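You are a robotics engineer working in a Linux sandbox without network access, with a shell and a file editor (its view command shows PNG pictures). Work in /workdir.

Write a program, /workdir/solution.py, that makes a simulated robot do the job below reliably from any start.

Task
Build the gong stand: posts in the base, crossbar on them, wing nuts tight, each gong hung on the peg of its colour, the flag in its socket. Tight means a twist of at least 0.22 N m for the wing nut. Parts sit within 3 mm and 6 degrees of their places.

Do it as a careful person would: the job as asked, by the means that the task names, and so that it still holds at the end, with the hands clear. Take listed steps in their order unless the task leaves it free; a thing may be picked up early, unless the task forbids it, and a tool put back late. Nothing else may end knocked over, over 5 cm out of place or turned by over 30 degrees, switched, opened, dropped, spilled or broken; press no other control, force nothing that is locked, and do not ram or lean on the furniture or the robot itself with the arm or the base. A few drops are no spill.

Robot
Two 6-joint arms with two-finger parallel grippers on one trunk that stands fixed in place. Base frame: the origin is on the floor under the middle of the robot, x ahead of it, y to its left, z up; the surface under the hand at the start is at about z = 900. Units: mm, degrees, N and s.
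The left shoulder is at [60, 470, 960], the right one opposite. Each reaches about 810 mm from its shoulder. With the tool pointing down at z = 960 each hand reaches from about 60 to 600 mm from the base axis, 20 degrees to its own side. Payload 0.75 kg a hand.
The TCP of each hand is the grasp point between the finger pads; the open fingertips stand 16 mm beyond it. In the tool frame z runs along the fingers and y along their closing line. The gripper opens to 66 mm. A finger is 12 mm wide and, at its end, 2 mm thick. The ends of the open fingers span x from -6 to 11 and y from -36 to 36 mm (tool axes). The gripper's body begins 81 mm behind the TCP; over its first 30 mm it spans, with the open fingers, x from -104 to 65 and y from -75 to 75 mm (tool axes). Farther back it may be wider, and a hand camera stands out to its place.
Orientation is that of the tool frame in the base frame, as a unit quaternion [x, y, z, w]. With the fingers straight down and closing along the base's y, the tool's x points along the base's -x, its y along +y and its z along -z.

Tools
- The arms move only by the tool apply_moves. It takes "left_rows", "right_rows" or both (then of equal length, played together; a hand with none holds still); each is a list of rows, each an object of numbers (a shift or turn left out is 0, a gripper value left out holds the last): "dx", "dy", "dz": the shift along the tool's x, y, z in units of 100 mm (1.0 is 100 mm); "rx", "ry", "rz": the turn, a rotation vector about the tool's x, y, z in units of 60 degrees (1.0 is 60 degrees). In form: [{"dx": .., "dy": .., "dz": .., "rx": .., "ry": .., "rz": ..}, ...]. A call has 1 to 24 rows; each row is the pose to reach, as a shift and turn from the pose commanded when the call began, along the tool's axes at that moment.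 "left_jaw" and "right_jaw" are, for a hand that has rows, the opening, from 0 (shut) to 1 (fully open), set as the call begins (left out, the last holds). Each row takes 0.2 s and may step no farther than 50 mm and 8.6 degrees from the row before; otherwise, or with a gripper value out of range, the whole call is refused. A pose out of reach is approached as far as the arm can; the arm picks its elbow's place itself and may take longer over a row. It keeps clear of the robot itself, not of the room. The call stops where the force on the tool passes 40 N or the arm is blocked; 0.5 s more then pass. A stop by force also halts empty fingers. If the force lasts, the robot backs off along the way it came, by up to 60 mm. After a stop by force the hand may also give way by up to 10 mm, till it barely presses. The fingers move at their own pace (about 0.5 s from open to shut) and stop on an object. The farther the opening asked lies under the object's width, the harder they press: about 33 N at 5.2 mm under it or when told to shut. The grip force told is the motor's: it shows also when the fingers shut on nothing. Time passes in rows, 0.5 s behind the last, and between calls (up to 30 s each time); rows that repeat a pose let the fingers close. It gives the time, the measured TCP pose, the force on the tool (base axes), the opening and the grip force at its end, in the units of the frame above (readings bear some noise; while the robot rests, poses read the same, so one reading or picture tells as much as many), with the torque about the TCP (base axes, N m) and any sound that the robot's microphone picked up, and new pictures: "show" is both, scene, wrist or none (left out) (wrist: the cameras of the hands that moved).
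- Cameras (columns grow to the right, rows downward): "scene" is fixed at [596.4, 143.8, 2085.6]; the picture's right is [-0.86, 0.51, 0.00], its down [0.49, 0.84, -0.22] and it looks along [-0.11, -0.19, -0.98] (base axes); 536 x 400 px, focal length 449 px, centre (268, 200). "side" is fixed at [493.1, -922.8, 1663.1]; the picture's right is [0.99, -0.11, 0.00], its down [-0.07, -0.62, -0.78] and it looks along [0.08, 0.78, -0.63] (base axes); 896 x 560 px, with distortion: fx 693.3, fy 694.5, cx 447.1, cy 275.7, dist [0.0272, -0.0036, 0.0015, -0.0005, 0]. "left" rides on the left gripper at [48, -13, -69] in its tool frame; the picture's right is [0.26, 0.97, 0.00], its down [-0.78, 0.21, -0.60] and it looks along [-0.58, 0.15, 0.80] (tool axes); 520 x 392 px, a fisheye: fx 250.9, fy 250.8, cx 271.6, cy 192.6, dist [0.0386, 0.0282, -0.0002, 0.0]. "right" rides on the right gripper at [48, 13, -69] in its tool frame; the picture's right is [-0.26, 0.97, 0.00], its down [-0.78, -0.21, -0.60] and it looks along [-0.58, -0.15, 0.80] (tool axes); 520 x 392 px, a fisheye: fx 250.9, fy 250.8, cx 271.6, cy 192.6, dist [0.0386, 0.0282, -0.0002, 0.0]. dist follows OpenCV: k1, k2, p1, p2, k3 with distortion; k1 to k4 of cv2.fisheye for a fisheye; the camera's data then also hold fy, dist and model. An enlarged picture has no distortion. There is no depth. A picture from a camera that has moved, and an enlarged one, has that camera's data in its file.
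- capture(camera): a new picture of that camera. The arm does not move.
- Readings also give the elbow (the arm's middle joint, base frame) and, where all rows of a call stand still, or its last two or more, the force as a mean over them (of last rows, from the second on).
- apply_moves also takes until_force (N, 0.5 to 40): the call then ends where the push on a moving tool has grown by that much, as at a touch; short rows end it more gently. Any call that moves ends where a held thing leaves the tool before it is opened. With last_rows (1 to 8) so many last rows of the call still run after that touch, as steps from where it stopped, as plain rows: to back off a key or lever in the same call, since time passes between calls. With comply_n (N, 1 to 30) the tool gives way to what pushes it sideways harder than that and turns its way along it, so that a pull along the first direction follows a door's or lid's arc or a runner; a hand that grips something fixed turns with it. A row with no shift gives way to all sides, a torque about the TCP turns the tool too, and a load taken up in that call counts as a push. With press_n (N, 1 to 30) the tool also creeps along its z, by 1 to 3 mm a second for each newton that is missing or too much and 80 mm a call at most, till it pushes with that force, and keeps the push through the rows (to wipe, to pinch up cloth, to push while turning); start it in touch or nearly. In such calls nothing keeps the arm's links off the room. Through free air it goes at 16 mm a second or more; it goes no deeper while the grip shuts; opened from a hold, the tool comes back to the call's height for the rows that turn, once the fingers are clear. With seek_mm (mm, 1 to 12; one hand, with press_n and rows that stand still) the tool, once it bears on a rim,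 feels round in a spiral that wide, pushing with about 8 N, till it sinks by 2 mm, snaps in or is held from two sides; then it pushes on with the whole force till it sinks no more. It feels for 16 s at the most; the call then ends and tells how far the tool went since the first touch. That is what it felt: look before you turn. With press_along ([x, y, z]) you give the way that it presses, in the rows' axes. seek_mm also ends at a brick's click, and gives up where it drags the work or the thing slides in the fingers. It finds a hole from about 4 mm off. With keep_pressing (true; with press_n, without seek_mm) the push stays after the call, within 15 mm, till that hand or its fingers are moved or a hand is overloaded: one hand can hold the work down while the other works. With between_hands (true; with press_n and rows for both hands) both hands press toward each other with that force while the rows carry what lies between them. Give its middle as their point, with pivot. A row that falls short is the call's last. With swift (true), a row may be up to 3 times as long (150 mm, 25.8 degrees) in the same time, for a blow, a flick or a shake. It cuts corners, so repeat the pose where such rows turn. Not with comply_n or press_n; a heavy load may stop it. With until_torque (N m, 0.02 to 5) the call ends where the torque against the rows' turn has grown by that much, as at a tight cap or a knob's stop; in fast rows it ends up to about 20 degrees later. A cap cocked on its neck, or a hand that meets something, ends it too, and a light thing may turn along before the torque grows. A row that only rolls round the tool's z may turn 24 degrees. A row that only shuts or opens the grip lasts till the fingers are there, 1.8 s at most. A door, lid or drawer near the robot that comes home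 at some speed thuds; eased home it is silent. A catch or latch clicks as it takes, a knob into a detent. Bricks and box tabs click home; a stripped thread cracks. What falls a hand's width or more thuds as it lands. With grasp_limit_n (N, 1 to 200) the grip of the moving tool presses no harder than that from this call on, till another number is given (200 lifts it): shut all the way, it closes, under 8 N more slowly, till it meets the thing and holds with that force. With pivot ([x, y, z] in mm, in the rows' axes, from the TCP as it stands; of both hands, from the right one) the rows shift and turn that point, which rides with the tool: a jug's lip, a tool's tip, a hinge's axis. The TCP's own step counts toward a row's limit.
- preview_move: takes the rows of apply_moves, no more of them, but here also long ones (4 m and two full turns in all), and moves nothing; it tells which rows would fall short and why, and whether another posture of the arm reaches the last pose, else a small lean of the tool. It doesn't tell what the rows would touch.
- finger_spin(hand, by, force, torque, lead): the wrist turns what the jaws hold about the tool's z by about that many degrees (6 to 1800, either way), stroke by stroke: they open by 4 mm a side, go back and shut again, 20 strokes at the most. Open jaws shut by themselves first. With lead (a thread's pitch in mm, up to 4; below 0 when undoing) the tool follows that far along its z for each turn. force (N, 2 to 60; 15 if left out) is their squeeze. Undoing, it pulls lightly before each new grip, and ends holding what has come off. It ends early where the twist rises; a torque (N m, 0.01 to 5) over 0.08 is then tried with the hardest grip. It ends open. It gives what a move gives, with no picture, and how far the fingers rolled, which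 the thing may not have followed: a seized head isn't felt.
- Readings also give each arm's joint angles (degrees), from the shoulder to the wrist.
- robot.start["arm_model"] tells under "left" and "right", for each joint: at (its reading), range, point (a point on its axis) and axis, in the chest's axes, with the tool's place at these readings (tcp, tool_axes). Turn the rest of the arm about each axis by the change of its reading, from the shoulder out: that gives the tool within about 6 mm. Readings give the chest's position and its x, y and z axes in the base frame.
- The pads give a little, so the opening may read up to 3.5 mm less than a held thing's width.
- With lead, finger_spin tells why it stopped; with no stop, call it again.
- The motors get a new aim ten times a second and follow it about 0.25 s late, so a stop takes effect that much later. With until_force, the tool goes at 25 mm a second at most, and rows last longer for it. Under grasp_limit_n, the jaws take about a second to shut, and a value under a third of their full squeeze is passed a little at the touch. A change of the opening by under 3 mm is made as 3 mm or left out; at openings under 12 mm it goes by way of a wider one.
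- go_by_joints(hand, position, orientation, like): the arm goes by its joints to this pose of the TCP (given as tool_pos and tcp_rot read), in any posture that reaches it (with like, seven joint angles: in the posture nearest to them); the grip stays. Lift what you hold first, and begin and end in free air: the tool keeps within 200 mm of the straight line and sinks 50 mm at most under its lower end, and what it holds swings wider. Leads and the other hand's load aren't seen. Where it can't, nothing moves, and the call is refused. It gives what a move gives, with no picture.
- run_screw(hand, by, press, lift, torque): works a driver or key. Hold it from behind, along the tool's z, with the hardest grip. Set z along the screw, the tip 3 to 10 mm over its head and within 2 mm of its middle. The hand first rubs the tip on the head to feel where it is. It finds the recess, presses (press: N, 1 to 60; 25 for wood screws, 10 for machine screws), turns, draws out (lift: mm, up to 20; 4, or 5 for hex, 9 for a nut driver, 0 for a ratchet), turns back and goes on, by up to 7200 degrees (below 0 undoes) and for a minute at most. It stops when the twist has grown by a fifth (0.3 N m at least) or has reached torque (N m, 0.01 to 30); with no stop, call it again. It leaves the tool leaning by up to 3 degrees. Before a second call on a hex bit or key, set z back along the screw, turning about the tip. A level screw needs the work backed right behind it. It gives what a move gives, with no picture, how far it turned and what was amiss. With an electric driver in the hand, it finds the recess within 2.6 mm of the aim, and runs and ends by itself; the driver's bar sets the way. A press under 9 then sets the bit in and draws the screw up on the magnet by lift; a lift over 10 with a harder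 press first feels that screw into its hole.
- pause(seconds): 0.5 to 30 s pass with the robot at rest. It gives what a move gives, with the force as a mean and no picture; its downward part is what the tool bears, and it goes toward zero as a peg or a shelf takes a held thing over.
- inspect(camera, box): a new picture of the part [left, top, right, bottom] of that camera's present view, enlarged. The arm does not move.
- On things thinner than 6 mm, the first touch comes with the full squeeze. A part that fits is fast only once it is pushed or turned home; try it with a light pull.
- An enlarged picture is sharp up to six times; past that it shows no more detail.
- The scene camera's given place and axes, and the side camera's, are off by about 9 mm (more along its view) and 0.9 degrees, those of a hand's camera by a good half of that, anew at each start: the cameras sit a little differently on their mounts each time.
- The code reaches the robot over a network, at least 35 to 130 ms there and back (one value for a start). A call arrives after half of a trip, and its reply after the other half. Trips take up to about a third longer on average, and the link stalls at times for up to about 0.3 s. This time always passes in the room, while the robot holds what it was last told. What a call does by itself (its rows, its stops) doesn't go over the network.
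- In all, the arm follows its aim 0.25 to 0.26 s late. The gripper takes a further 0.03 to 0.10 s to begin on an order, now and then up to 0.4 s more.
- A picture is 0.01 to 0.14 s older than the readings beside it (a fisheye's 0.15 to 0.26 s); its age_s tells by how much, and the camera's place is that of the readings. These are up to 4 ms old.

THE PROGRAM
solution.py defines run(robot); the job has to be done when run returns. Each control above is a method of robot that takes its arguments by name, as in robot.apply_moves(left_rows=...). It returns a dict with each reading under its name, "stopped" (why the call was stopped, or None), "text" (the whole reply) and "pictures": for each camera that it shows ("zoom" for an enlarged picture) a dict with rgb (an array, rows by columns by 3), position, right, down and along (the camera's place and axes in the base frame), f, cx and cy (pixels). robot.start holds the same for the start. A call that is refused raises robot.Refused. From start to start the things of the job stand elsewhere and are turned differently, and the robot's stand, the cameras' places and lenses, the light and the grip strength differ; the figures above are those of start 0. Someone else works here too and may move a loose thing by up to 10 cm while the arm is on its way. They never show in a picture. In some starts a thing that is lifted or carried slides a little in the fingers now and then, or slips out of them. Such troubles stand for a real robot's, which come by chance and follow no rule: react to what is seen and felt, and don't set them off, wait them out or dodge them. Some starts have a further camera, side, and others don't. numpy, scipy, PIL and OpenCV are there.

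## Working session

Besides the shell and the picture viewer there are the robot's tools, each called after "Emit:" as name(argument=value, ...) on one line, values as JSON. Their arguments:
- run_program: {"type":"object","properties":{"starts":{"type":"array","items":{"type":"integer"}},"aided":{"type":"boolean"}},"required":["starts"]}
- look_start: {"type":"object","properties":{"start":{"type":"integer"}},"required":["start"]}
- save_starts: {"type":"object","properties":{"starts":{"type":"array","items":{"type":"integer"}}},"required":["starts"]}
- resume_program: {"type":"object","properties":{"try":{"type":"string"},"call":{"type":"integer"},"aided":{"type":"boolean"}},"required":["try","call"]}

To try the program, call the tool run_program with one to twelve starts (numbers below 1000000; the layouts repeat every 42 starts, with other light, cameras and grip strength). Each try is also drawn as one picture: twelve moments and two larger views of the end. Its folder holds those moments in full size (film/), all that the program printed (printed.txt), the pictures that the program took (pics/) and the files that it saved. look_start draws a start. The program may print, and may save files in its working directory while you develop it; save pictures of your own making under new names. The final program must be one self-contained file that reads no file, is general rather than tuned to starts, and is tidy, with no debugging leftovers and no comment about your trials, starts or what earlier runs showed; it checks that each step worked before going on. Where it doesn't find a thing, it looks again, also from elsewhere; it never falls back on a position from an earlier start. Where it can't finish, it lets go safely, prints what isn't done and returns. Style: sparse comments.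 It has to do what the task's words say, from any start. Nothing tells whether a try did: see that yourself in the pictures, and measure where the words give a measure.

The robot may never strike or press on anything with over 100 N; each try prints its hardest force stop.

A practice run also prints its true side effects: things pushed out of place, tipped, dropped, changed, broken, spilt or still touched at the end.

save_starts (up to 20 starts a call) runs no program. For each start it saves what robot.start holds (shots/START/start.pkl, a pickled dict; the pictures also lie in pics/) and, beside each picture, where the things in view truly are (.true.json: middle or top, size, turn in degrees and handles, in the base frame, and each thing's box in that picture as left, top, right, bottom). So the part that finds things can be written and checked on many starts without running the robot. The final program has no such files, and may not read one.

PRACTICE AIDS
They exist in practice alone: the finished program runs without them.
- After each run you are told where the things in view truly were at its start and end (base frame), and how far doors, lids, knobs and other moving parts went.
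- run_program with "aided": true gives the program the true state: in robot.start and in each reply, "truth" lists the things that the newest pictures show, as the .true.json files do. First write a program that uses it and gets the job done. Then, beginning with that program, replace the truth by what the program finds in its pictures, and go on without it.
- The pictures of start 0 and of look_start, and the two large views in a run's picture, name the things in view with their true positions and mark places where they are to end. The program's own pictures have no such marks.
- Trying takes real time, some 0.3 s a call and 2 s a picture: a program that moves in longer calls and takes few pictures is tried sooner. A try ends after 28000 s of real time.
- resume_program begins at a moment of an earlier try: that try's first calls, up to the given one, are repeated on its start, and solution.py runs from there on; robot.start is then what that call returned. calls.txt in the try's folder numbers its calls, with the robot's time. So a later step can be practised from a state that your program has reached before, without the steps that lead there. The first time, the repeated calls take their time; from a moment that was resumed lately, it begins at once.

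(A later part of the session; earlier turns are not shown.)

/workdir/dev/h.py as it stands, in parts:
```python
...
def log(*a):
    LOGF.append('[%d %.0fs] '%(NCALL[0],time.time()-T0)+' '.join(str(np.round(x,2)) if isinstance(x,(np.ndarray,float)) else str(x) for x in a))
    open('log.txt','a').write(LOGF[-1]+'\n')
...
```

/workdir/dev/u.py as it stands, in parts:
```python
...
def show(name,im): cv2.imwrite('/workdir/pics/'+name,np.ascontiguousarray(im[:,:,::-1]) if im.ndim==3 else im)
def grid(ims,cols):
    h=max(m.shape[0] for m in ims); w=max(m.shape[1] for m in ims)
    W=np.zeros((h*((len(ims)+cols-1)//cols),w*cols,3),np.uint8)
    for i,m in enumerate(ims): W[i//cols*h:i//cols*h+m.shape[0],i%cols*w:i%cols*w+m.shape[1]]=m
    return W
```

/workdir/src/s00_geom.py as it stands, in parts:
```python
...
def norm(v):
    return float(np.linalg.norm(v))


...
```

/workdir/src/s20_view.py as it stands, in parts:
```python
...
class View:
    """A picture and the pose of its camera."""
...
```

```bash
cd /workdir; for f in e1 e4 e5 e6 e9 e10 e11; do echo "#### $f"; cat dev/$f.py; done; cat dev/u.py dev/lib.py dev/mont.py dev/build.py; python3 dev/mont.py pics/m.png 4 450 runs/023*/top.png
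```

```text
#### e1
@guarded
def run(robot):
    w=World(robot); from_truth(w,robot.start['truth'])
    w.clutter=[box((w.base.centre[0]+85,1200),(-900,900),(900,1070))]
    for a in w.arms: a.go_by_joints(a.q+[0,-5,0,0,0,0])
    for a in w.arms: park(a)
    for th in (w.base,w.bar,w.gong_holder,w.post_holder,*w.nuts): w.look('scene',[th])
    for a,h in((w.left,w.gong_holder),(w.right,w.post_holder)):
        b=w.base.centre+[-40,0,0]; m=(b+h.centre)/2
        calibrate(a,[m,b,h.centre,m,b,m]); park(a)
        log(a.name,'offset',a.joints.offset,'foot',untwist(a.foot.T@inv(a.stand),a.stand[:3,3]),'bias',a.bias)
    for th in w.things: log(th.name,th.centre,yaw_of(th.W[:3,0]))
    checkpoint(w,'cal')
    nut=w.nuts[1]; post=w.posts[0]
    goals=[post.W@pose((0,0,136),rot(Z,a)) for a in range(0,360,15)]
    h=bring(w,nut,goals,12*Z,30*Z)
    log('width',h.arm.width,'grip',inv(nut.W)@h.arm.W)
    snap(w,'held',nut.centre)
    checkpoint(w,'held',h)
#### e4
@guarded
def run(robot):
    w,_=restore(robot,'/workdir/runs/012_start0/ck_cal.pkl')
    for post,x in zip(w.posts,(-SPAN,SPAN)):
        goals=[w.base.W@pose((x,0,8),rot(Z,a)) for a in range(0,360,90)]
        h=bring(w,post,goals,45*Z,35*Z); arm=h.arm
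        log(arm.name,'width',arm.width,'grip',inv(post.W)@arm.W,'q',h.q)
        s=Seat(arm,w.base,h.W,Z,26)
        go(arm,arm.nearest(s.tool(42),h.q))
        sd=lambda: np.sqrt(np.diag(w.beliefs.spread(post,w.base,post.W[:3,3])))
        s.look(); s.hover(31,1.5); s.look(); log('miss',s.miss(),sd())
        checkpoint(w,'over%d'%x,(h,x))
        for k in range(8):
            s.hover(28); log('hover',s.miss())
            arm.line(s.tool(20),5,touching=True); log('peck',s.miss(),arm.wrench)
            s.look(); log('   seen',s.miss(),sd())
            if s.height()<23: break
        else: return
        for z in (10,0,-4,-8,-14):
            arm.line(s.tool(z),6,touching=True); log(z,s.miss(),arm.wrench)
        s.look(); log('   seen',s.miss(),sd(),tr('post'))
        arm.line(s.tool(s.height()),touching=True)
        let_go(arm,28); arm.line(backed(arm.W,45))
        post.attach(w.base); post.loosen((.5,.5,1,1,1,1)); w.look(arm.name,[post,w.base]); log(untwist(post.T,0*Z),tr('post'))
    checkpoint(w,'posts')
#### e5
@guarded
def run(robot):
    w,_=restore(robot,'/workdir/runs/015_start0/ck_posts.pkl')
    bar=w.bar; lp,rp=w.posts
    goal=w.base.W@pose((0,0,120))
    h=bring(w,bar,[goal],32*Z,30*Z); arm=h.arm
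    log(arm.name,'width',arm.width,'grip',inv(bar.W)@arm.W,'q',h.q)
    def bar_goal():
        a,b=at(lp.W,112*Z),at(rp.W,112*Z); x=unit(b-a); return pose((a+b)/2,frame(np.cross(x,np.cross(Z,x)),np.cross(Z,x)))
    s=Seat(arm,lp,bar_goal(),Z,26,(-SPAN,0,0))
    go(arm,arm.nearest(s.tool(42),h.q))
    sd=lambda s: np.sqrt(np.diag(w.beliefs.spread(bar,s.target,s.mouth)))
    w.look(arm.name,[bar,lp,rp,w.base])
    w.look('scene',[bar])
    s.watch(); s.look()
    s2=Seat(arm,rp,bar_goal(),Z,26,(SPAN,0,0)); s2.eyes=[arm.name,'scene']; s2.look()
    log('miss',s.miss(),sd(s),s2.miss(),sd(s2))
    checkpoint(w,'over',h)
    for z in (30,28):
        s.place=inv(lp.W)@bar_goal(); s.hover(z); s.look(); s2.look(); log('miss',s.miss(),sd(s),s2.miss(),sd(s2))
    for z in (22,16,8,0,-5,-10):
        s.place=inv(lp.W)@bar_goal()
        arm.line(s.tool(z),5,touching=True); log(z,s.miss(),s2.miss(),arm.wrench)
        if z in(22,16,0):
            bar.loosen((.3,.3,.3,1,2,.3)); s.look(); s2.look(); log('   seen',s.miss(),s2.miss())
            if z==16 and max(s.height(),s2.height())>24: return
    arm.line(s.tool(s.height()),touching=True)
    let_go(arm,30); arm.line(backed(arm.W,45))
    bar.attach(w.base); bar.loosen((.5,.5,1,1,1,1)); w.look(arm.name,[bar,w.base]); log(untwist(bar.T,0*Z),tr('post'),tr('crossbar'))
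    checkpoint(w,'bar')
#### e6
@guarded
def run(robot):
    w,_=restore(robot,'/workdir/runs/016_start0/ck_bar.pkl')
    bar=w.bar; lp,rp=w.posts
    for nut,post in ((w.nuts[1],rp),(w.nuts[0],lp)):
        goals=[post.W@pose((0,0,132),rot(Z,a)) for a in range(0,360,15)]
        h=bring(w,nut,goals,20*Z,30*Z); arm=h.arm
        log(arm.name,'width',arm.width,'grip',inv(nut.W)@arm.W,'q',h.q)
        s=Seat(arm,post,h.W,Z,6)
        go(arm,arm.nearest(s.tool(22),h.q))
        sd=lambda: np.sqrt(np.diag(w.beliefs.spread(nut,post,s.mouth)))
        s.watch(); s.look(); s.hover(10,1.5); s.look(); log('miss',s.miss(),sd())
        for k in range(8):
            s.hover(8); log('hover',s.miss())
            arm.line(s.tool(-2),5,touching=True); log('peck',s.miss(),arm.wrench)
            s.look(); log('   seen',s.miss(),sd())
            if s.height()<2: break
        else: return
        let_go(arm,48); arm.line(backed(arm.W,40))
        nut.attach(post); nut.loosen((.3,.3,1,1,1,3)); s.look(); log(untwist(nut.T,0*Z),tr('nut'))
    checkpoint(w,'nuts')
#### e9
def fork(arm,c,tilt,yaw):
    h=unit((c-arm.stand[:3,3])*(1,1,0))
    R=rot(np.cross(h,Z),tilt)@frame(-Z,rot(Z,yaw)@X)
    return pose(c-R@(4.0,0,16),R)
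def send(self, aims, jaw=None, **how):
    if jaw is not None: how[self.name + "_jaw"] = float(np.clip(jaw / OPEN, 0, 1))
    k=3 if how.get('swift') else 1
    todo = list(aims)
    while todo:
        rows, origin, last = [], inv(self.chain.tool(self.aim)), np.eye(4)
        while todo and len(rows) < 24:
            T = origin @ self.chain.tool(todo[0]); step = inv(last) @ T
            if norm(step[:3, 3]) > 48*k or norm(rotvec(step[:3, :3])) > 8.3*k:
                todo.insert(0, (self.aim + todo[0]) / 2); continue
            rows.append(dict(zip(("dx", "dy", "dz", "rx", "ry", "rz"), np.r_[T[:3, 3] / 100, rotvec(T[:3, :3]) / 60].tolist())))
            self.aim, last = todo.pop(0), T
        reply = self.world.act("apply_moves", **{self.name + "_rows": rows}, **how)
        if reply["stopped"]:
            self.aim = self.q + self.lag(self.q, self.way); return reply["stopped"]
_send=send
@guarded
def run(robot):
    w,(c,y)=restore(robot,'/workdir/runs/020_start0/ck_hard.pkl')
    arm=w.right
    for k in range(6):
        y-=4; arm.play(arm.path_through([fork(arm,c,0,y+a) for a in (2,0)]),touching=True)
        w.picture('right',w.nuts[1].centre[None],25); log('roll',arm.q[5],arm.wrench,arm.width,tr('nut'),tr('base'))
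    arm.line(fork(arm,c,0,y+25)); arm.line(shifted(arm.W,40*Z)); park(arm)
    arm=w.left; nut=w.nuts[0]; post=w.posts[0]
    arm.set_jaw(22)
    def see():
        pts=at(nut.W,box_points((-15,15),(-15,15),(-25,25)))
        r=w.look(arm.name,[nut],pts,5); log(r,'rel',untwist(inv(post.W)@nut.W,0*Z),tr('nut'),tr('base'))
    post.loosen((2,2,.1,1,1,1)); TILT=30
    for stroke in range(15):
        c=at(nut.W,9*Z); ph=yaw_of(nut.W[:3,0])
        F=lambda a,up=0: shifted(fork(arm,c,TILT,y-a),up*Z)
        opts=[(q,y) for y in (ph+75,ph+255) for q,m in zip(*arm.solve(F.__call__ and shifted(fork(arm,c,TILT,y),26*Z))) if abs(q[3])<90 and q[5]>-168]
        q,y=min(opts,key=lambda o:o[0][5])
        if stroke==0: go(arm,q); see(); c=at(nut.W,9*Z)
        else: arm.play(joint_path(arm.q,q,14),swift=True)
        arm.settle(F(0,20),1.2,tries=3); arm.line(F(0),8)
        a0=0
        if stroke in (10,11): checkpoint(w,'in%d'%stroke,(c,y))
        while a0<210:
            st=(105 if stroke<10 else 21) if abs(arm.wrench[5])<.15 else 5
            arm.play(arm.path_through([F(a) for a in np.linspace(a0,a0+st,st//15+3)[1:]]),touching=True,swift=True); a0+=st
            log(stroke,a0,'roll',arm.q[5],'tz',arm.wrench[3:]@arm.W[:3,2],arm.wrench,arm.width)
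            if arm.wrench[3:]@arm.W[:3,2]<-.2: w.picture(arm.name,nut.centre[None],25); log(tr('nut'),tr('base'))
            if arm.wrench[3:]@arm.W[:3,2]<-.6: checkpoint(w,'hard',(c,y-a0)); return
        arm.play(arm.path_through([F(a0-8),F(a0-12),F(a0-12,8),F(a0-12,20),F(a0-12,26)]))
        nut.T=nut.T@pose((0,0,-.5),rot(Z,-180)); nut.loosen((.3,.3,.5,1,1,15)); see()
    checkpoint(w,'turned')
#### e10
@guarded
def run(robot):
    w,_=restore(robot,'/workdir/runs/017_start0/ck_nuts.pkl')
    bar=w.bar; park(w.right)
    for colour in ('white','blue'):
        gong=w.gongs[colour]; hole=GONG_WIDTH[colour]+16
        goals=[bar.W@pose((PEG_X[colour],-25,7-hole),rot(Z,a)) for a in (0,180)]
        out=-bar.W[:3,1]
        h=bring(w,gong,goals,25*out,30*Z); arm=h.arm
        log(arm.name,'width',arm.width,'grip',inv(gong.W)@arm.W,'q',h.q)
        s=Seat(arm,bar,h.W,out,12,hole*Z)
        go(arm,arm.nearest(s.tool(28),h.q))
        sd=lambda: np.sqrt(np.diag(w.beliefs.spread(gong,bar,s.mouth)))
        s.watch(); s.look(); s.hover(15,1.); s.look(); log('miss',s.miss(),sd())
        arm.line(s.tool(0),5,touching=True); log('peck',s.miss(),arm.wrench)
        s.look(); log('   seen',s.miss(),sd())
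        s.hover(0,.7,-3.2*Z); log('down',s.miss())
        let_go(arm,arm.width+8); arm.line(backed(arm.W,40))
        gong.attach(bar); gong.loosen((.5,1,.5,3,3,5),pose(s.mouth-12*out)); s.look(45); log(untwist(gong.T,hole*Z),tr(colour))
        snap(w,colour,gong.centre)
    checkpoint(w,'gongs')
    flag=w.flag
    goals=[bar.W@pose((0,0,15),rot(Z,a)) for a in range(0,360,30)]
    h=bring(w,flag,goals,25*Z,35*Z); arm=h.arm
    log(arm.name,'width',arm.width,'grip',inv(flag.W)@arm.W,'q',h.q)
    s=Seat(arm,bar,h.W,Z,12.5)
    go(arm,arm.nearest(s.tool(30),h.q))
    s.watch(); s.look(); s.hover(20,1.); s.look(); log('miss',s.miss())
    checkpoint(w,'flag',h)
    for k in range(6):
        s.hover(15); log('hover',s.miss())
        arm.line(s.tool(4),5,touching=True); log('peck',s.miss(),arm.wrench)
        s.look(); log('   seen',s.miss())
        if s.height()<8: break
    else: return
    for z in (0,-4,-8): arm.line(s.tool(z),5,touching=True); log(z,s.miss(),arm.wrench)
    s.look(); arm.line(s.tool(s.height()),touching=True)
    let_go(arm,arm.width+10); arm.line(backed(arm.W,40))
    flag.attach(bar); flag.loosen((.5,.5,1,2,2,3)); s.look(45); log(untwist(flag.T,0*Z),tr('flag'),tr('crossbar'))
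    checkpoint(w,'end')
#### e11
@guarded
def run(robot):
    w=World(robot)
    w.clutter=[box((200,1200),(-900,900),(900,1060))]
    for a in w.arms: log(a.q,a.W[:3,3]); a.go_by_joints(a.q+[0,-3,0,0,0,0])
    for a in w.arms: park(a)
    t=time.time(); top=top_view(w); log('top',time.time()-t)
    cv2.imwrite('top.png',top.rgb[:,:,::-1])
    pickle.dump(dict(rgb=top.rgb,f=top.focal[0],position=top.T[:3,3],cx=top.centre[0]+.5,cy=top.centre[1]+.5,right=X,down=-Y,along=-Z),open('top.pkl','wb'))
import numpy as np, pickle, json, glob, cv2
from scipy.spatial.transform import Rotation as Rot
np.set_printoptions(precision=2,suppress=True,linewidth=200)
def start(s): return pickle.load(open(f'/workdir/shots/{s}/start.pkl','rb'))
def truth(s):
    T={}
    for f in sorted(glob.glob(f'/workdir/shots/{s}/pics/*.true.json')):
        for t in json.load(open(f))['things']: T[(t['name'],tuple(t['centre']))]=t
    return list(T.values())
def loadpic(f):
    p=json.load(open(f.replace('.png','.json')))
    for k in('position','right','down','along'): p[k]=np.array(p[k])
    p['rgb']=cv2.imread(f)[:,:,::-1].copy(); return p
def show(name,im): cv2.imwrite('/workdir/pics/'+name,np.ascontiguousarray(im[:,:,::-1]) if im.ndim==3 else im)
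def grid(ims,cols):
    h=max(m.shape[0] for m in ims); w=max(m.shape[1] for m in ims)
    W=np.zeros((h*((len(ims)+cols-1)//cols),w*cols,3),np.uint8)
    for i,m in enumerate(ims): W[i//cols*h:i//cols*h+m.shape[0],i%cols*w:i%cols*w+m.shape[1]]=m
    return W
import glob as _g, os as _os
for _f in sorted(_g.glob('/workdir/src/s*.py')):
    exec(compile(open(_f).read(),_f,'exec'))
from u import start, truth, loadpic, show, grid, pickle, json, glob
def draw(view,placed,others=(),k=2,col=(0,255,0),im=None,crop=None):
    im=cv2.resize(view.rgb,None,fx=k,fy=k,interpolation=cv2.INTER_CUBIC) if im is None else im
    o=Outline(view,placed,others,np.zeros(3))
    for p,n,s in zip(o.uv,o.normal,o.sign):
        c=(p+.5)*k-.5; t=n[::-1]*(1,-1)*1.5
        cv2.line(im,tuple(int(x*16) for x in c-t),tuple(int(x*16) for x in c+t),col,1,cv2.LINE_AA,4)
        if s and crop=='sign': cv2.line(im,tuple(int(x*16) for x in c),tuple(int(x*16) for x in c+n*s*4),(255,0,0),1,cv2.LINE_AA,4)
    return im
def rays(v,uv):
    d=(np.asarray(uv,float)-v.centre)/v.focal
    if v.dist is None: p=np.concatenate([d,np.ones_like(d[...,:1])],-1)
    else:
        b=np.linalg.norm(d,axis=-1,keepdims=True); t=b.copy()
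        for _ in range(12): t=b/(1+sum(k*t**(2*i+2) for i,k in enumerate(v.dist)))
        p=np.concatenate([d/b*np.sin(t),np.cos(t)],-1)
    return unit(p)@v.T[:3,:3].T
def tool_of(d,h): return pose(d[h+'_tool_pos'],Rotation.from_quat(d[h+'_tcp_rot']).as_matrix())
import sys
from PIL import Image, ImageDraw
# usage: mont.py out cols width files...
out, cols, w = sys.argv[1], int(sys.argv[2]), int(sys.argv[3])
ims=[Image.open(f).convert('RGB') for f in sys.argv[4:]]
ims=[m.resize((w,int(m.height*w/m.width)),Image.LANCZOS) for m in ims]
h=max(m.height for m in ims)
rows=(len(ims)+cols-1)//cols
W=Image.new('RGB',(w*cols,h*rows))
for i,m in enumerate(ims):
    d=ImageDraw.Draw(m); d.text((2,2),sys.argv[4+i].split('/')[-1],fill=(255,255,0))
    W.paste(m,((i%cols)*w,(i//cols)*h))
W.save(out)
import sys,glob
# usage: build.py [extra files...]  -> solution.py
src=[open(f).read().strip('\n') for f in sorted(glob.glob('/workdir/src/s*.py'))+sys.argv[1:]]
open('/workdir/solution.py','w').write('\n\n\n'.join(src)+'\n')
```

View /workdir/pics/m.png

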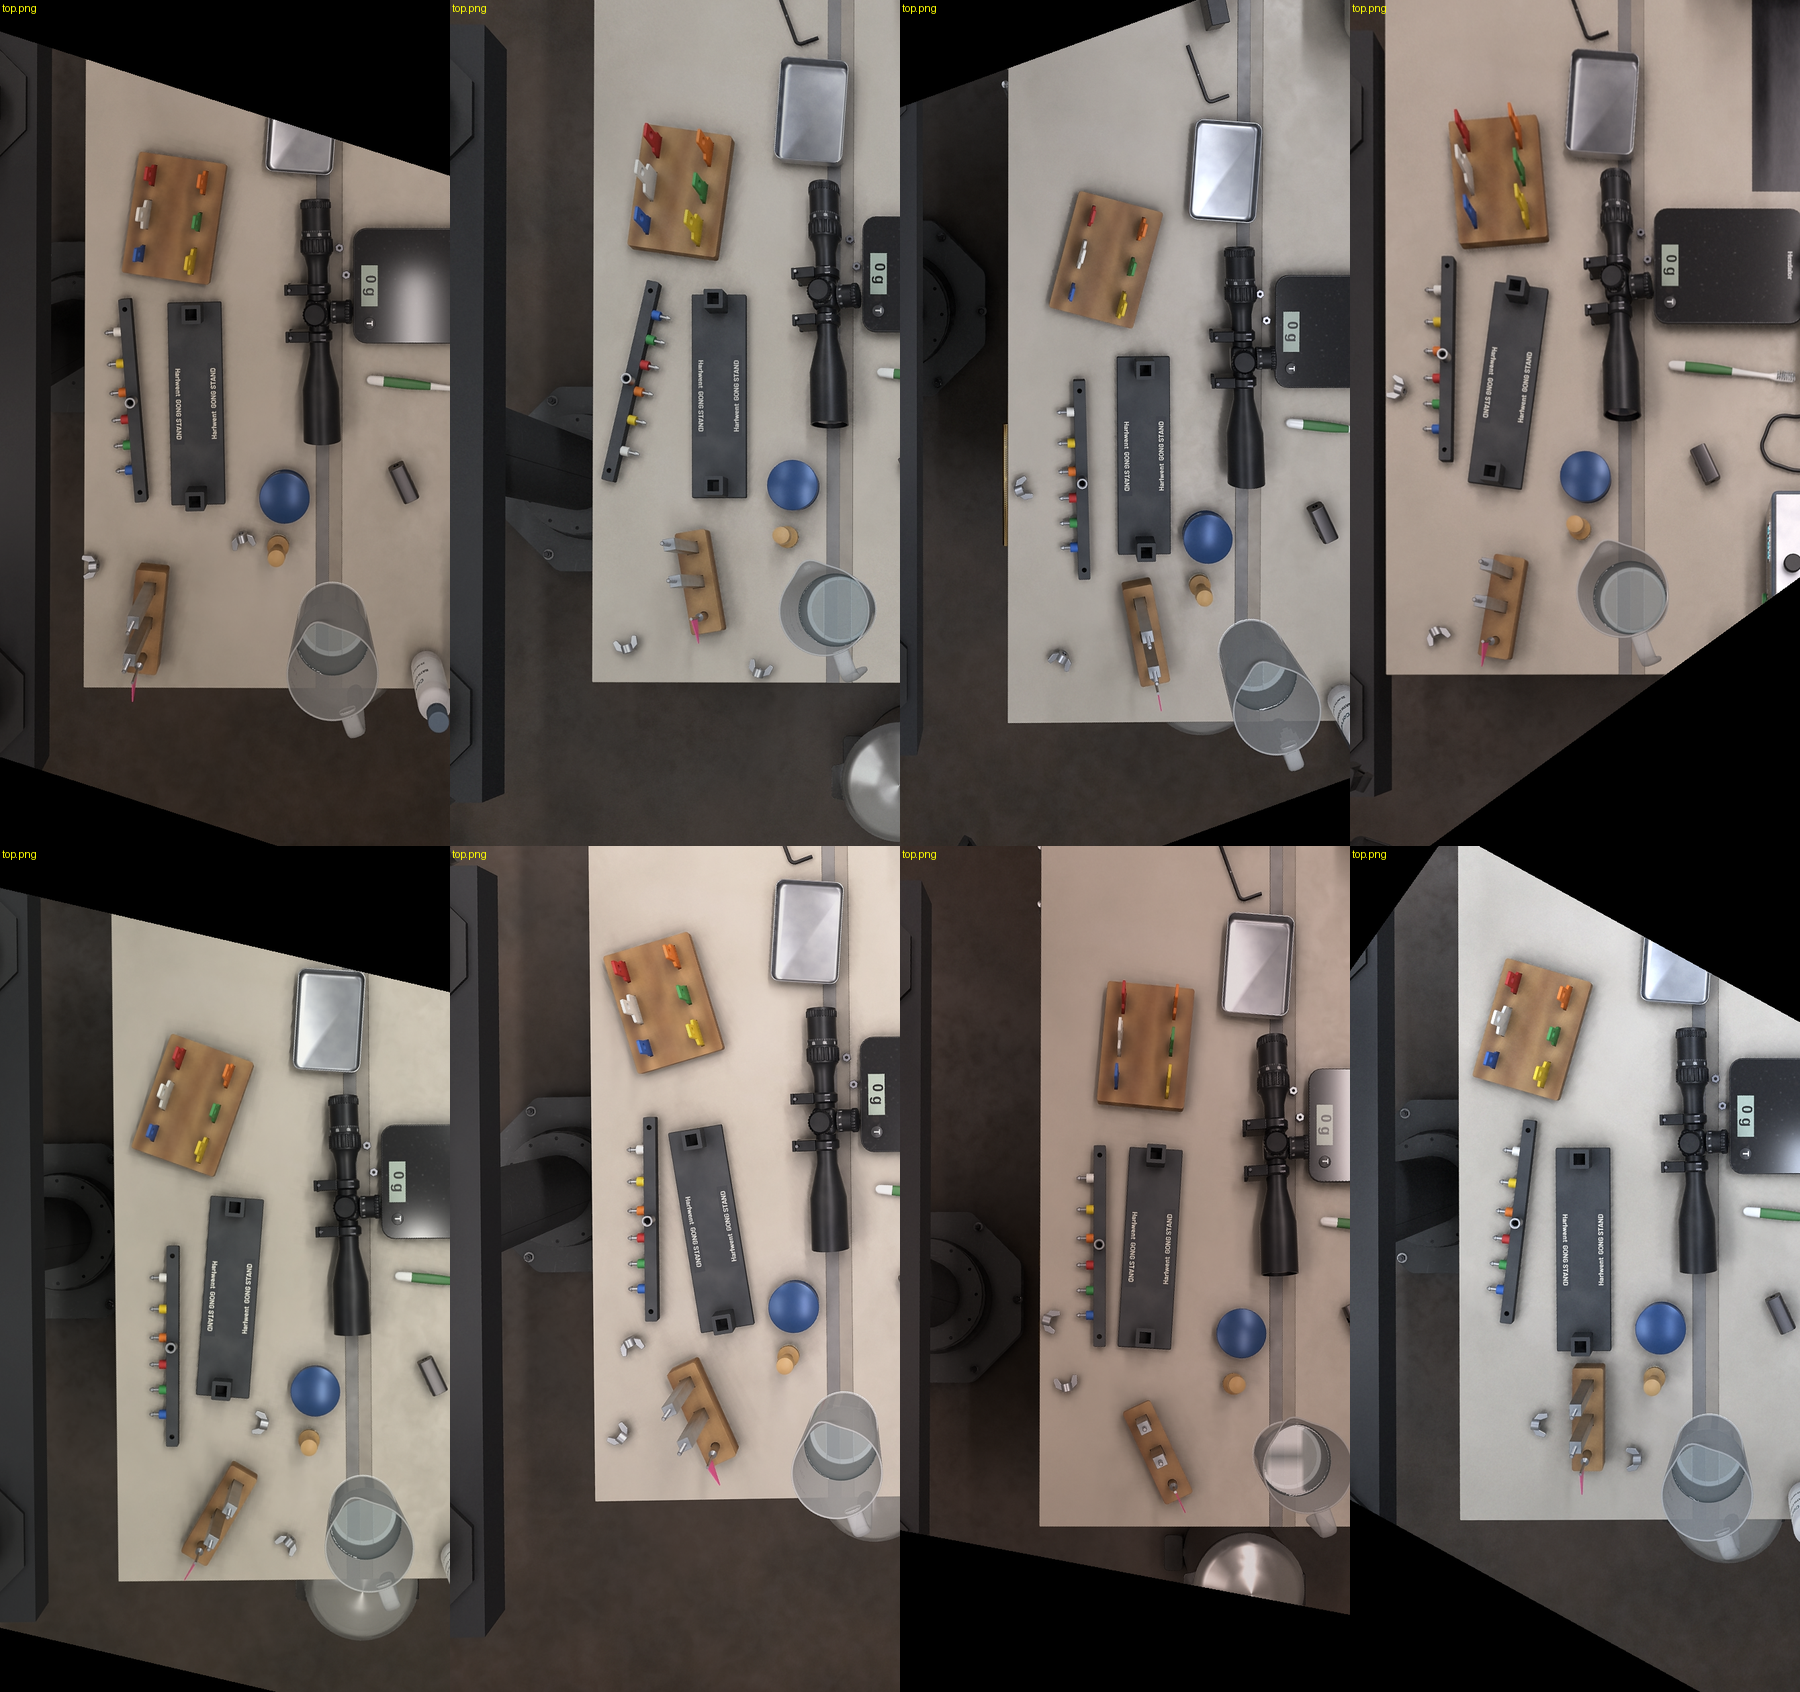

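```bash
cd /workdir/dev; cat > b1.py <<'EOF'
from lib import *
import time
def colours(view):
    image=view.image+1
    steep=np.linalg.norm([cv2.Sobel(np.log(image+20),cv2.CV_32F,*d,scale=1/8) for d in ((1,0),(0,1))],axis=0).max(2)
    grey=image.mean(2)
    plain=(cv2.blur(steep,(7,7))<.008)&(grey>.75*np.percentile(grey,90))
    v,u=np.indices(grey.shape)/500
    terms=np.dstack([u**i*v**j for i in range(3) for j in range(3-i)])
    ratio=image/np.median(image[plain],0)
    for slack in (.15,.1,.06):
        bare=(plain&(np.abs(ratio-1).max(2)<slack))[::5,::5]
        ratio=image/np.maximum(terms@np.linalg.lstsq(terms[::5,::5][bare],image[::5,::5][bare],rcond=None)[0],30)
    return ratio,steep
ims=[]
for f in sorted(glob.glob('../runs/023*/top.pkl')):
    v=View(pickle.load(open(f,'rb'))); t=time.time(); r,s=colours(v); print(time.time()-t)
    g=r.mean(2); ch=np.ptp(r,axis=2)/g
    ims.append(np.clip(np.dstack([np.abs(g-1)/.3,ch/.12,s/.03])*255,0,255).astype(np.uint8))
show('m.png',cv2.resize(grid(ims,4),None,fx=.6,fy=.6,interpolation=cv2.INTER_AREA))
EOF
python3 b1.py
```

```text
0.39948368072509766
0.3707907199859619
0.2763979434967041
0.3342711925506592
0.3140428066253662
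0.2984147071838379
0.3565974235534668
0.27126002311706543
```

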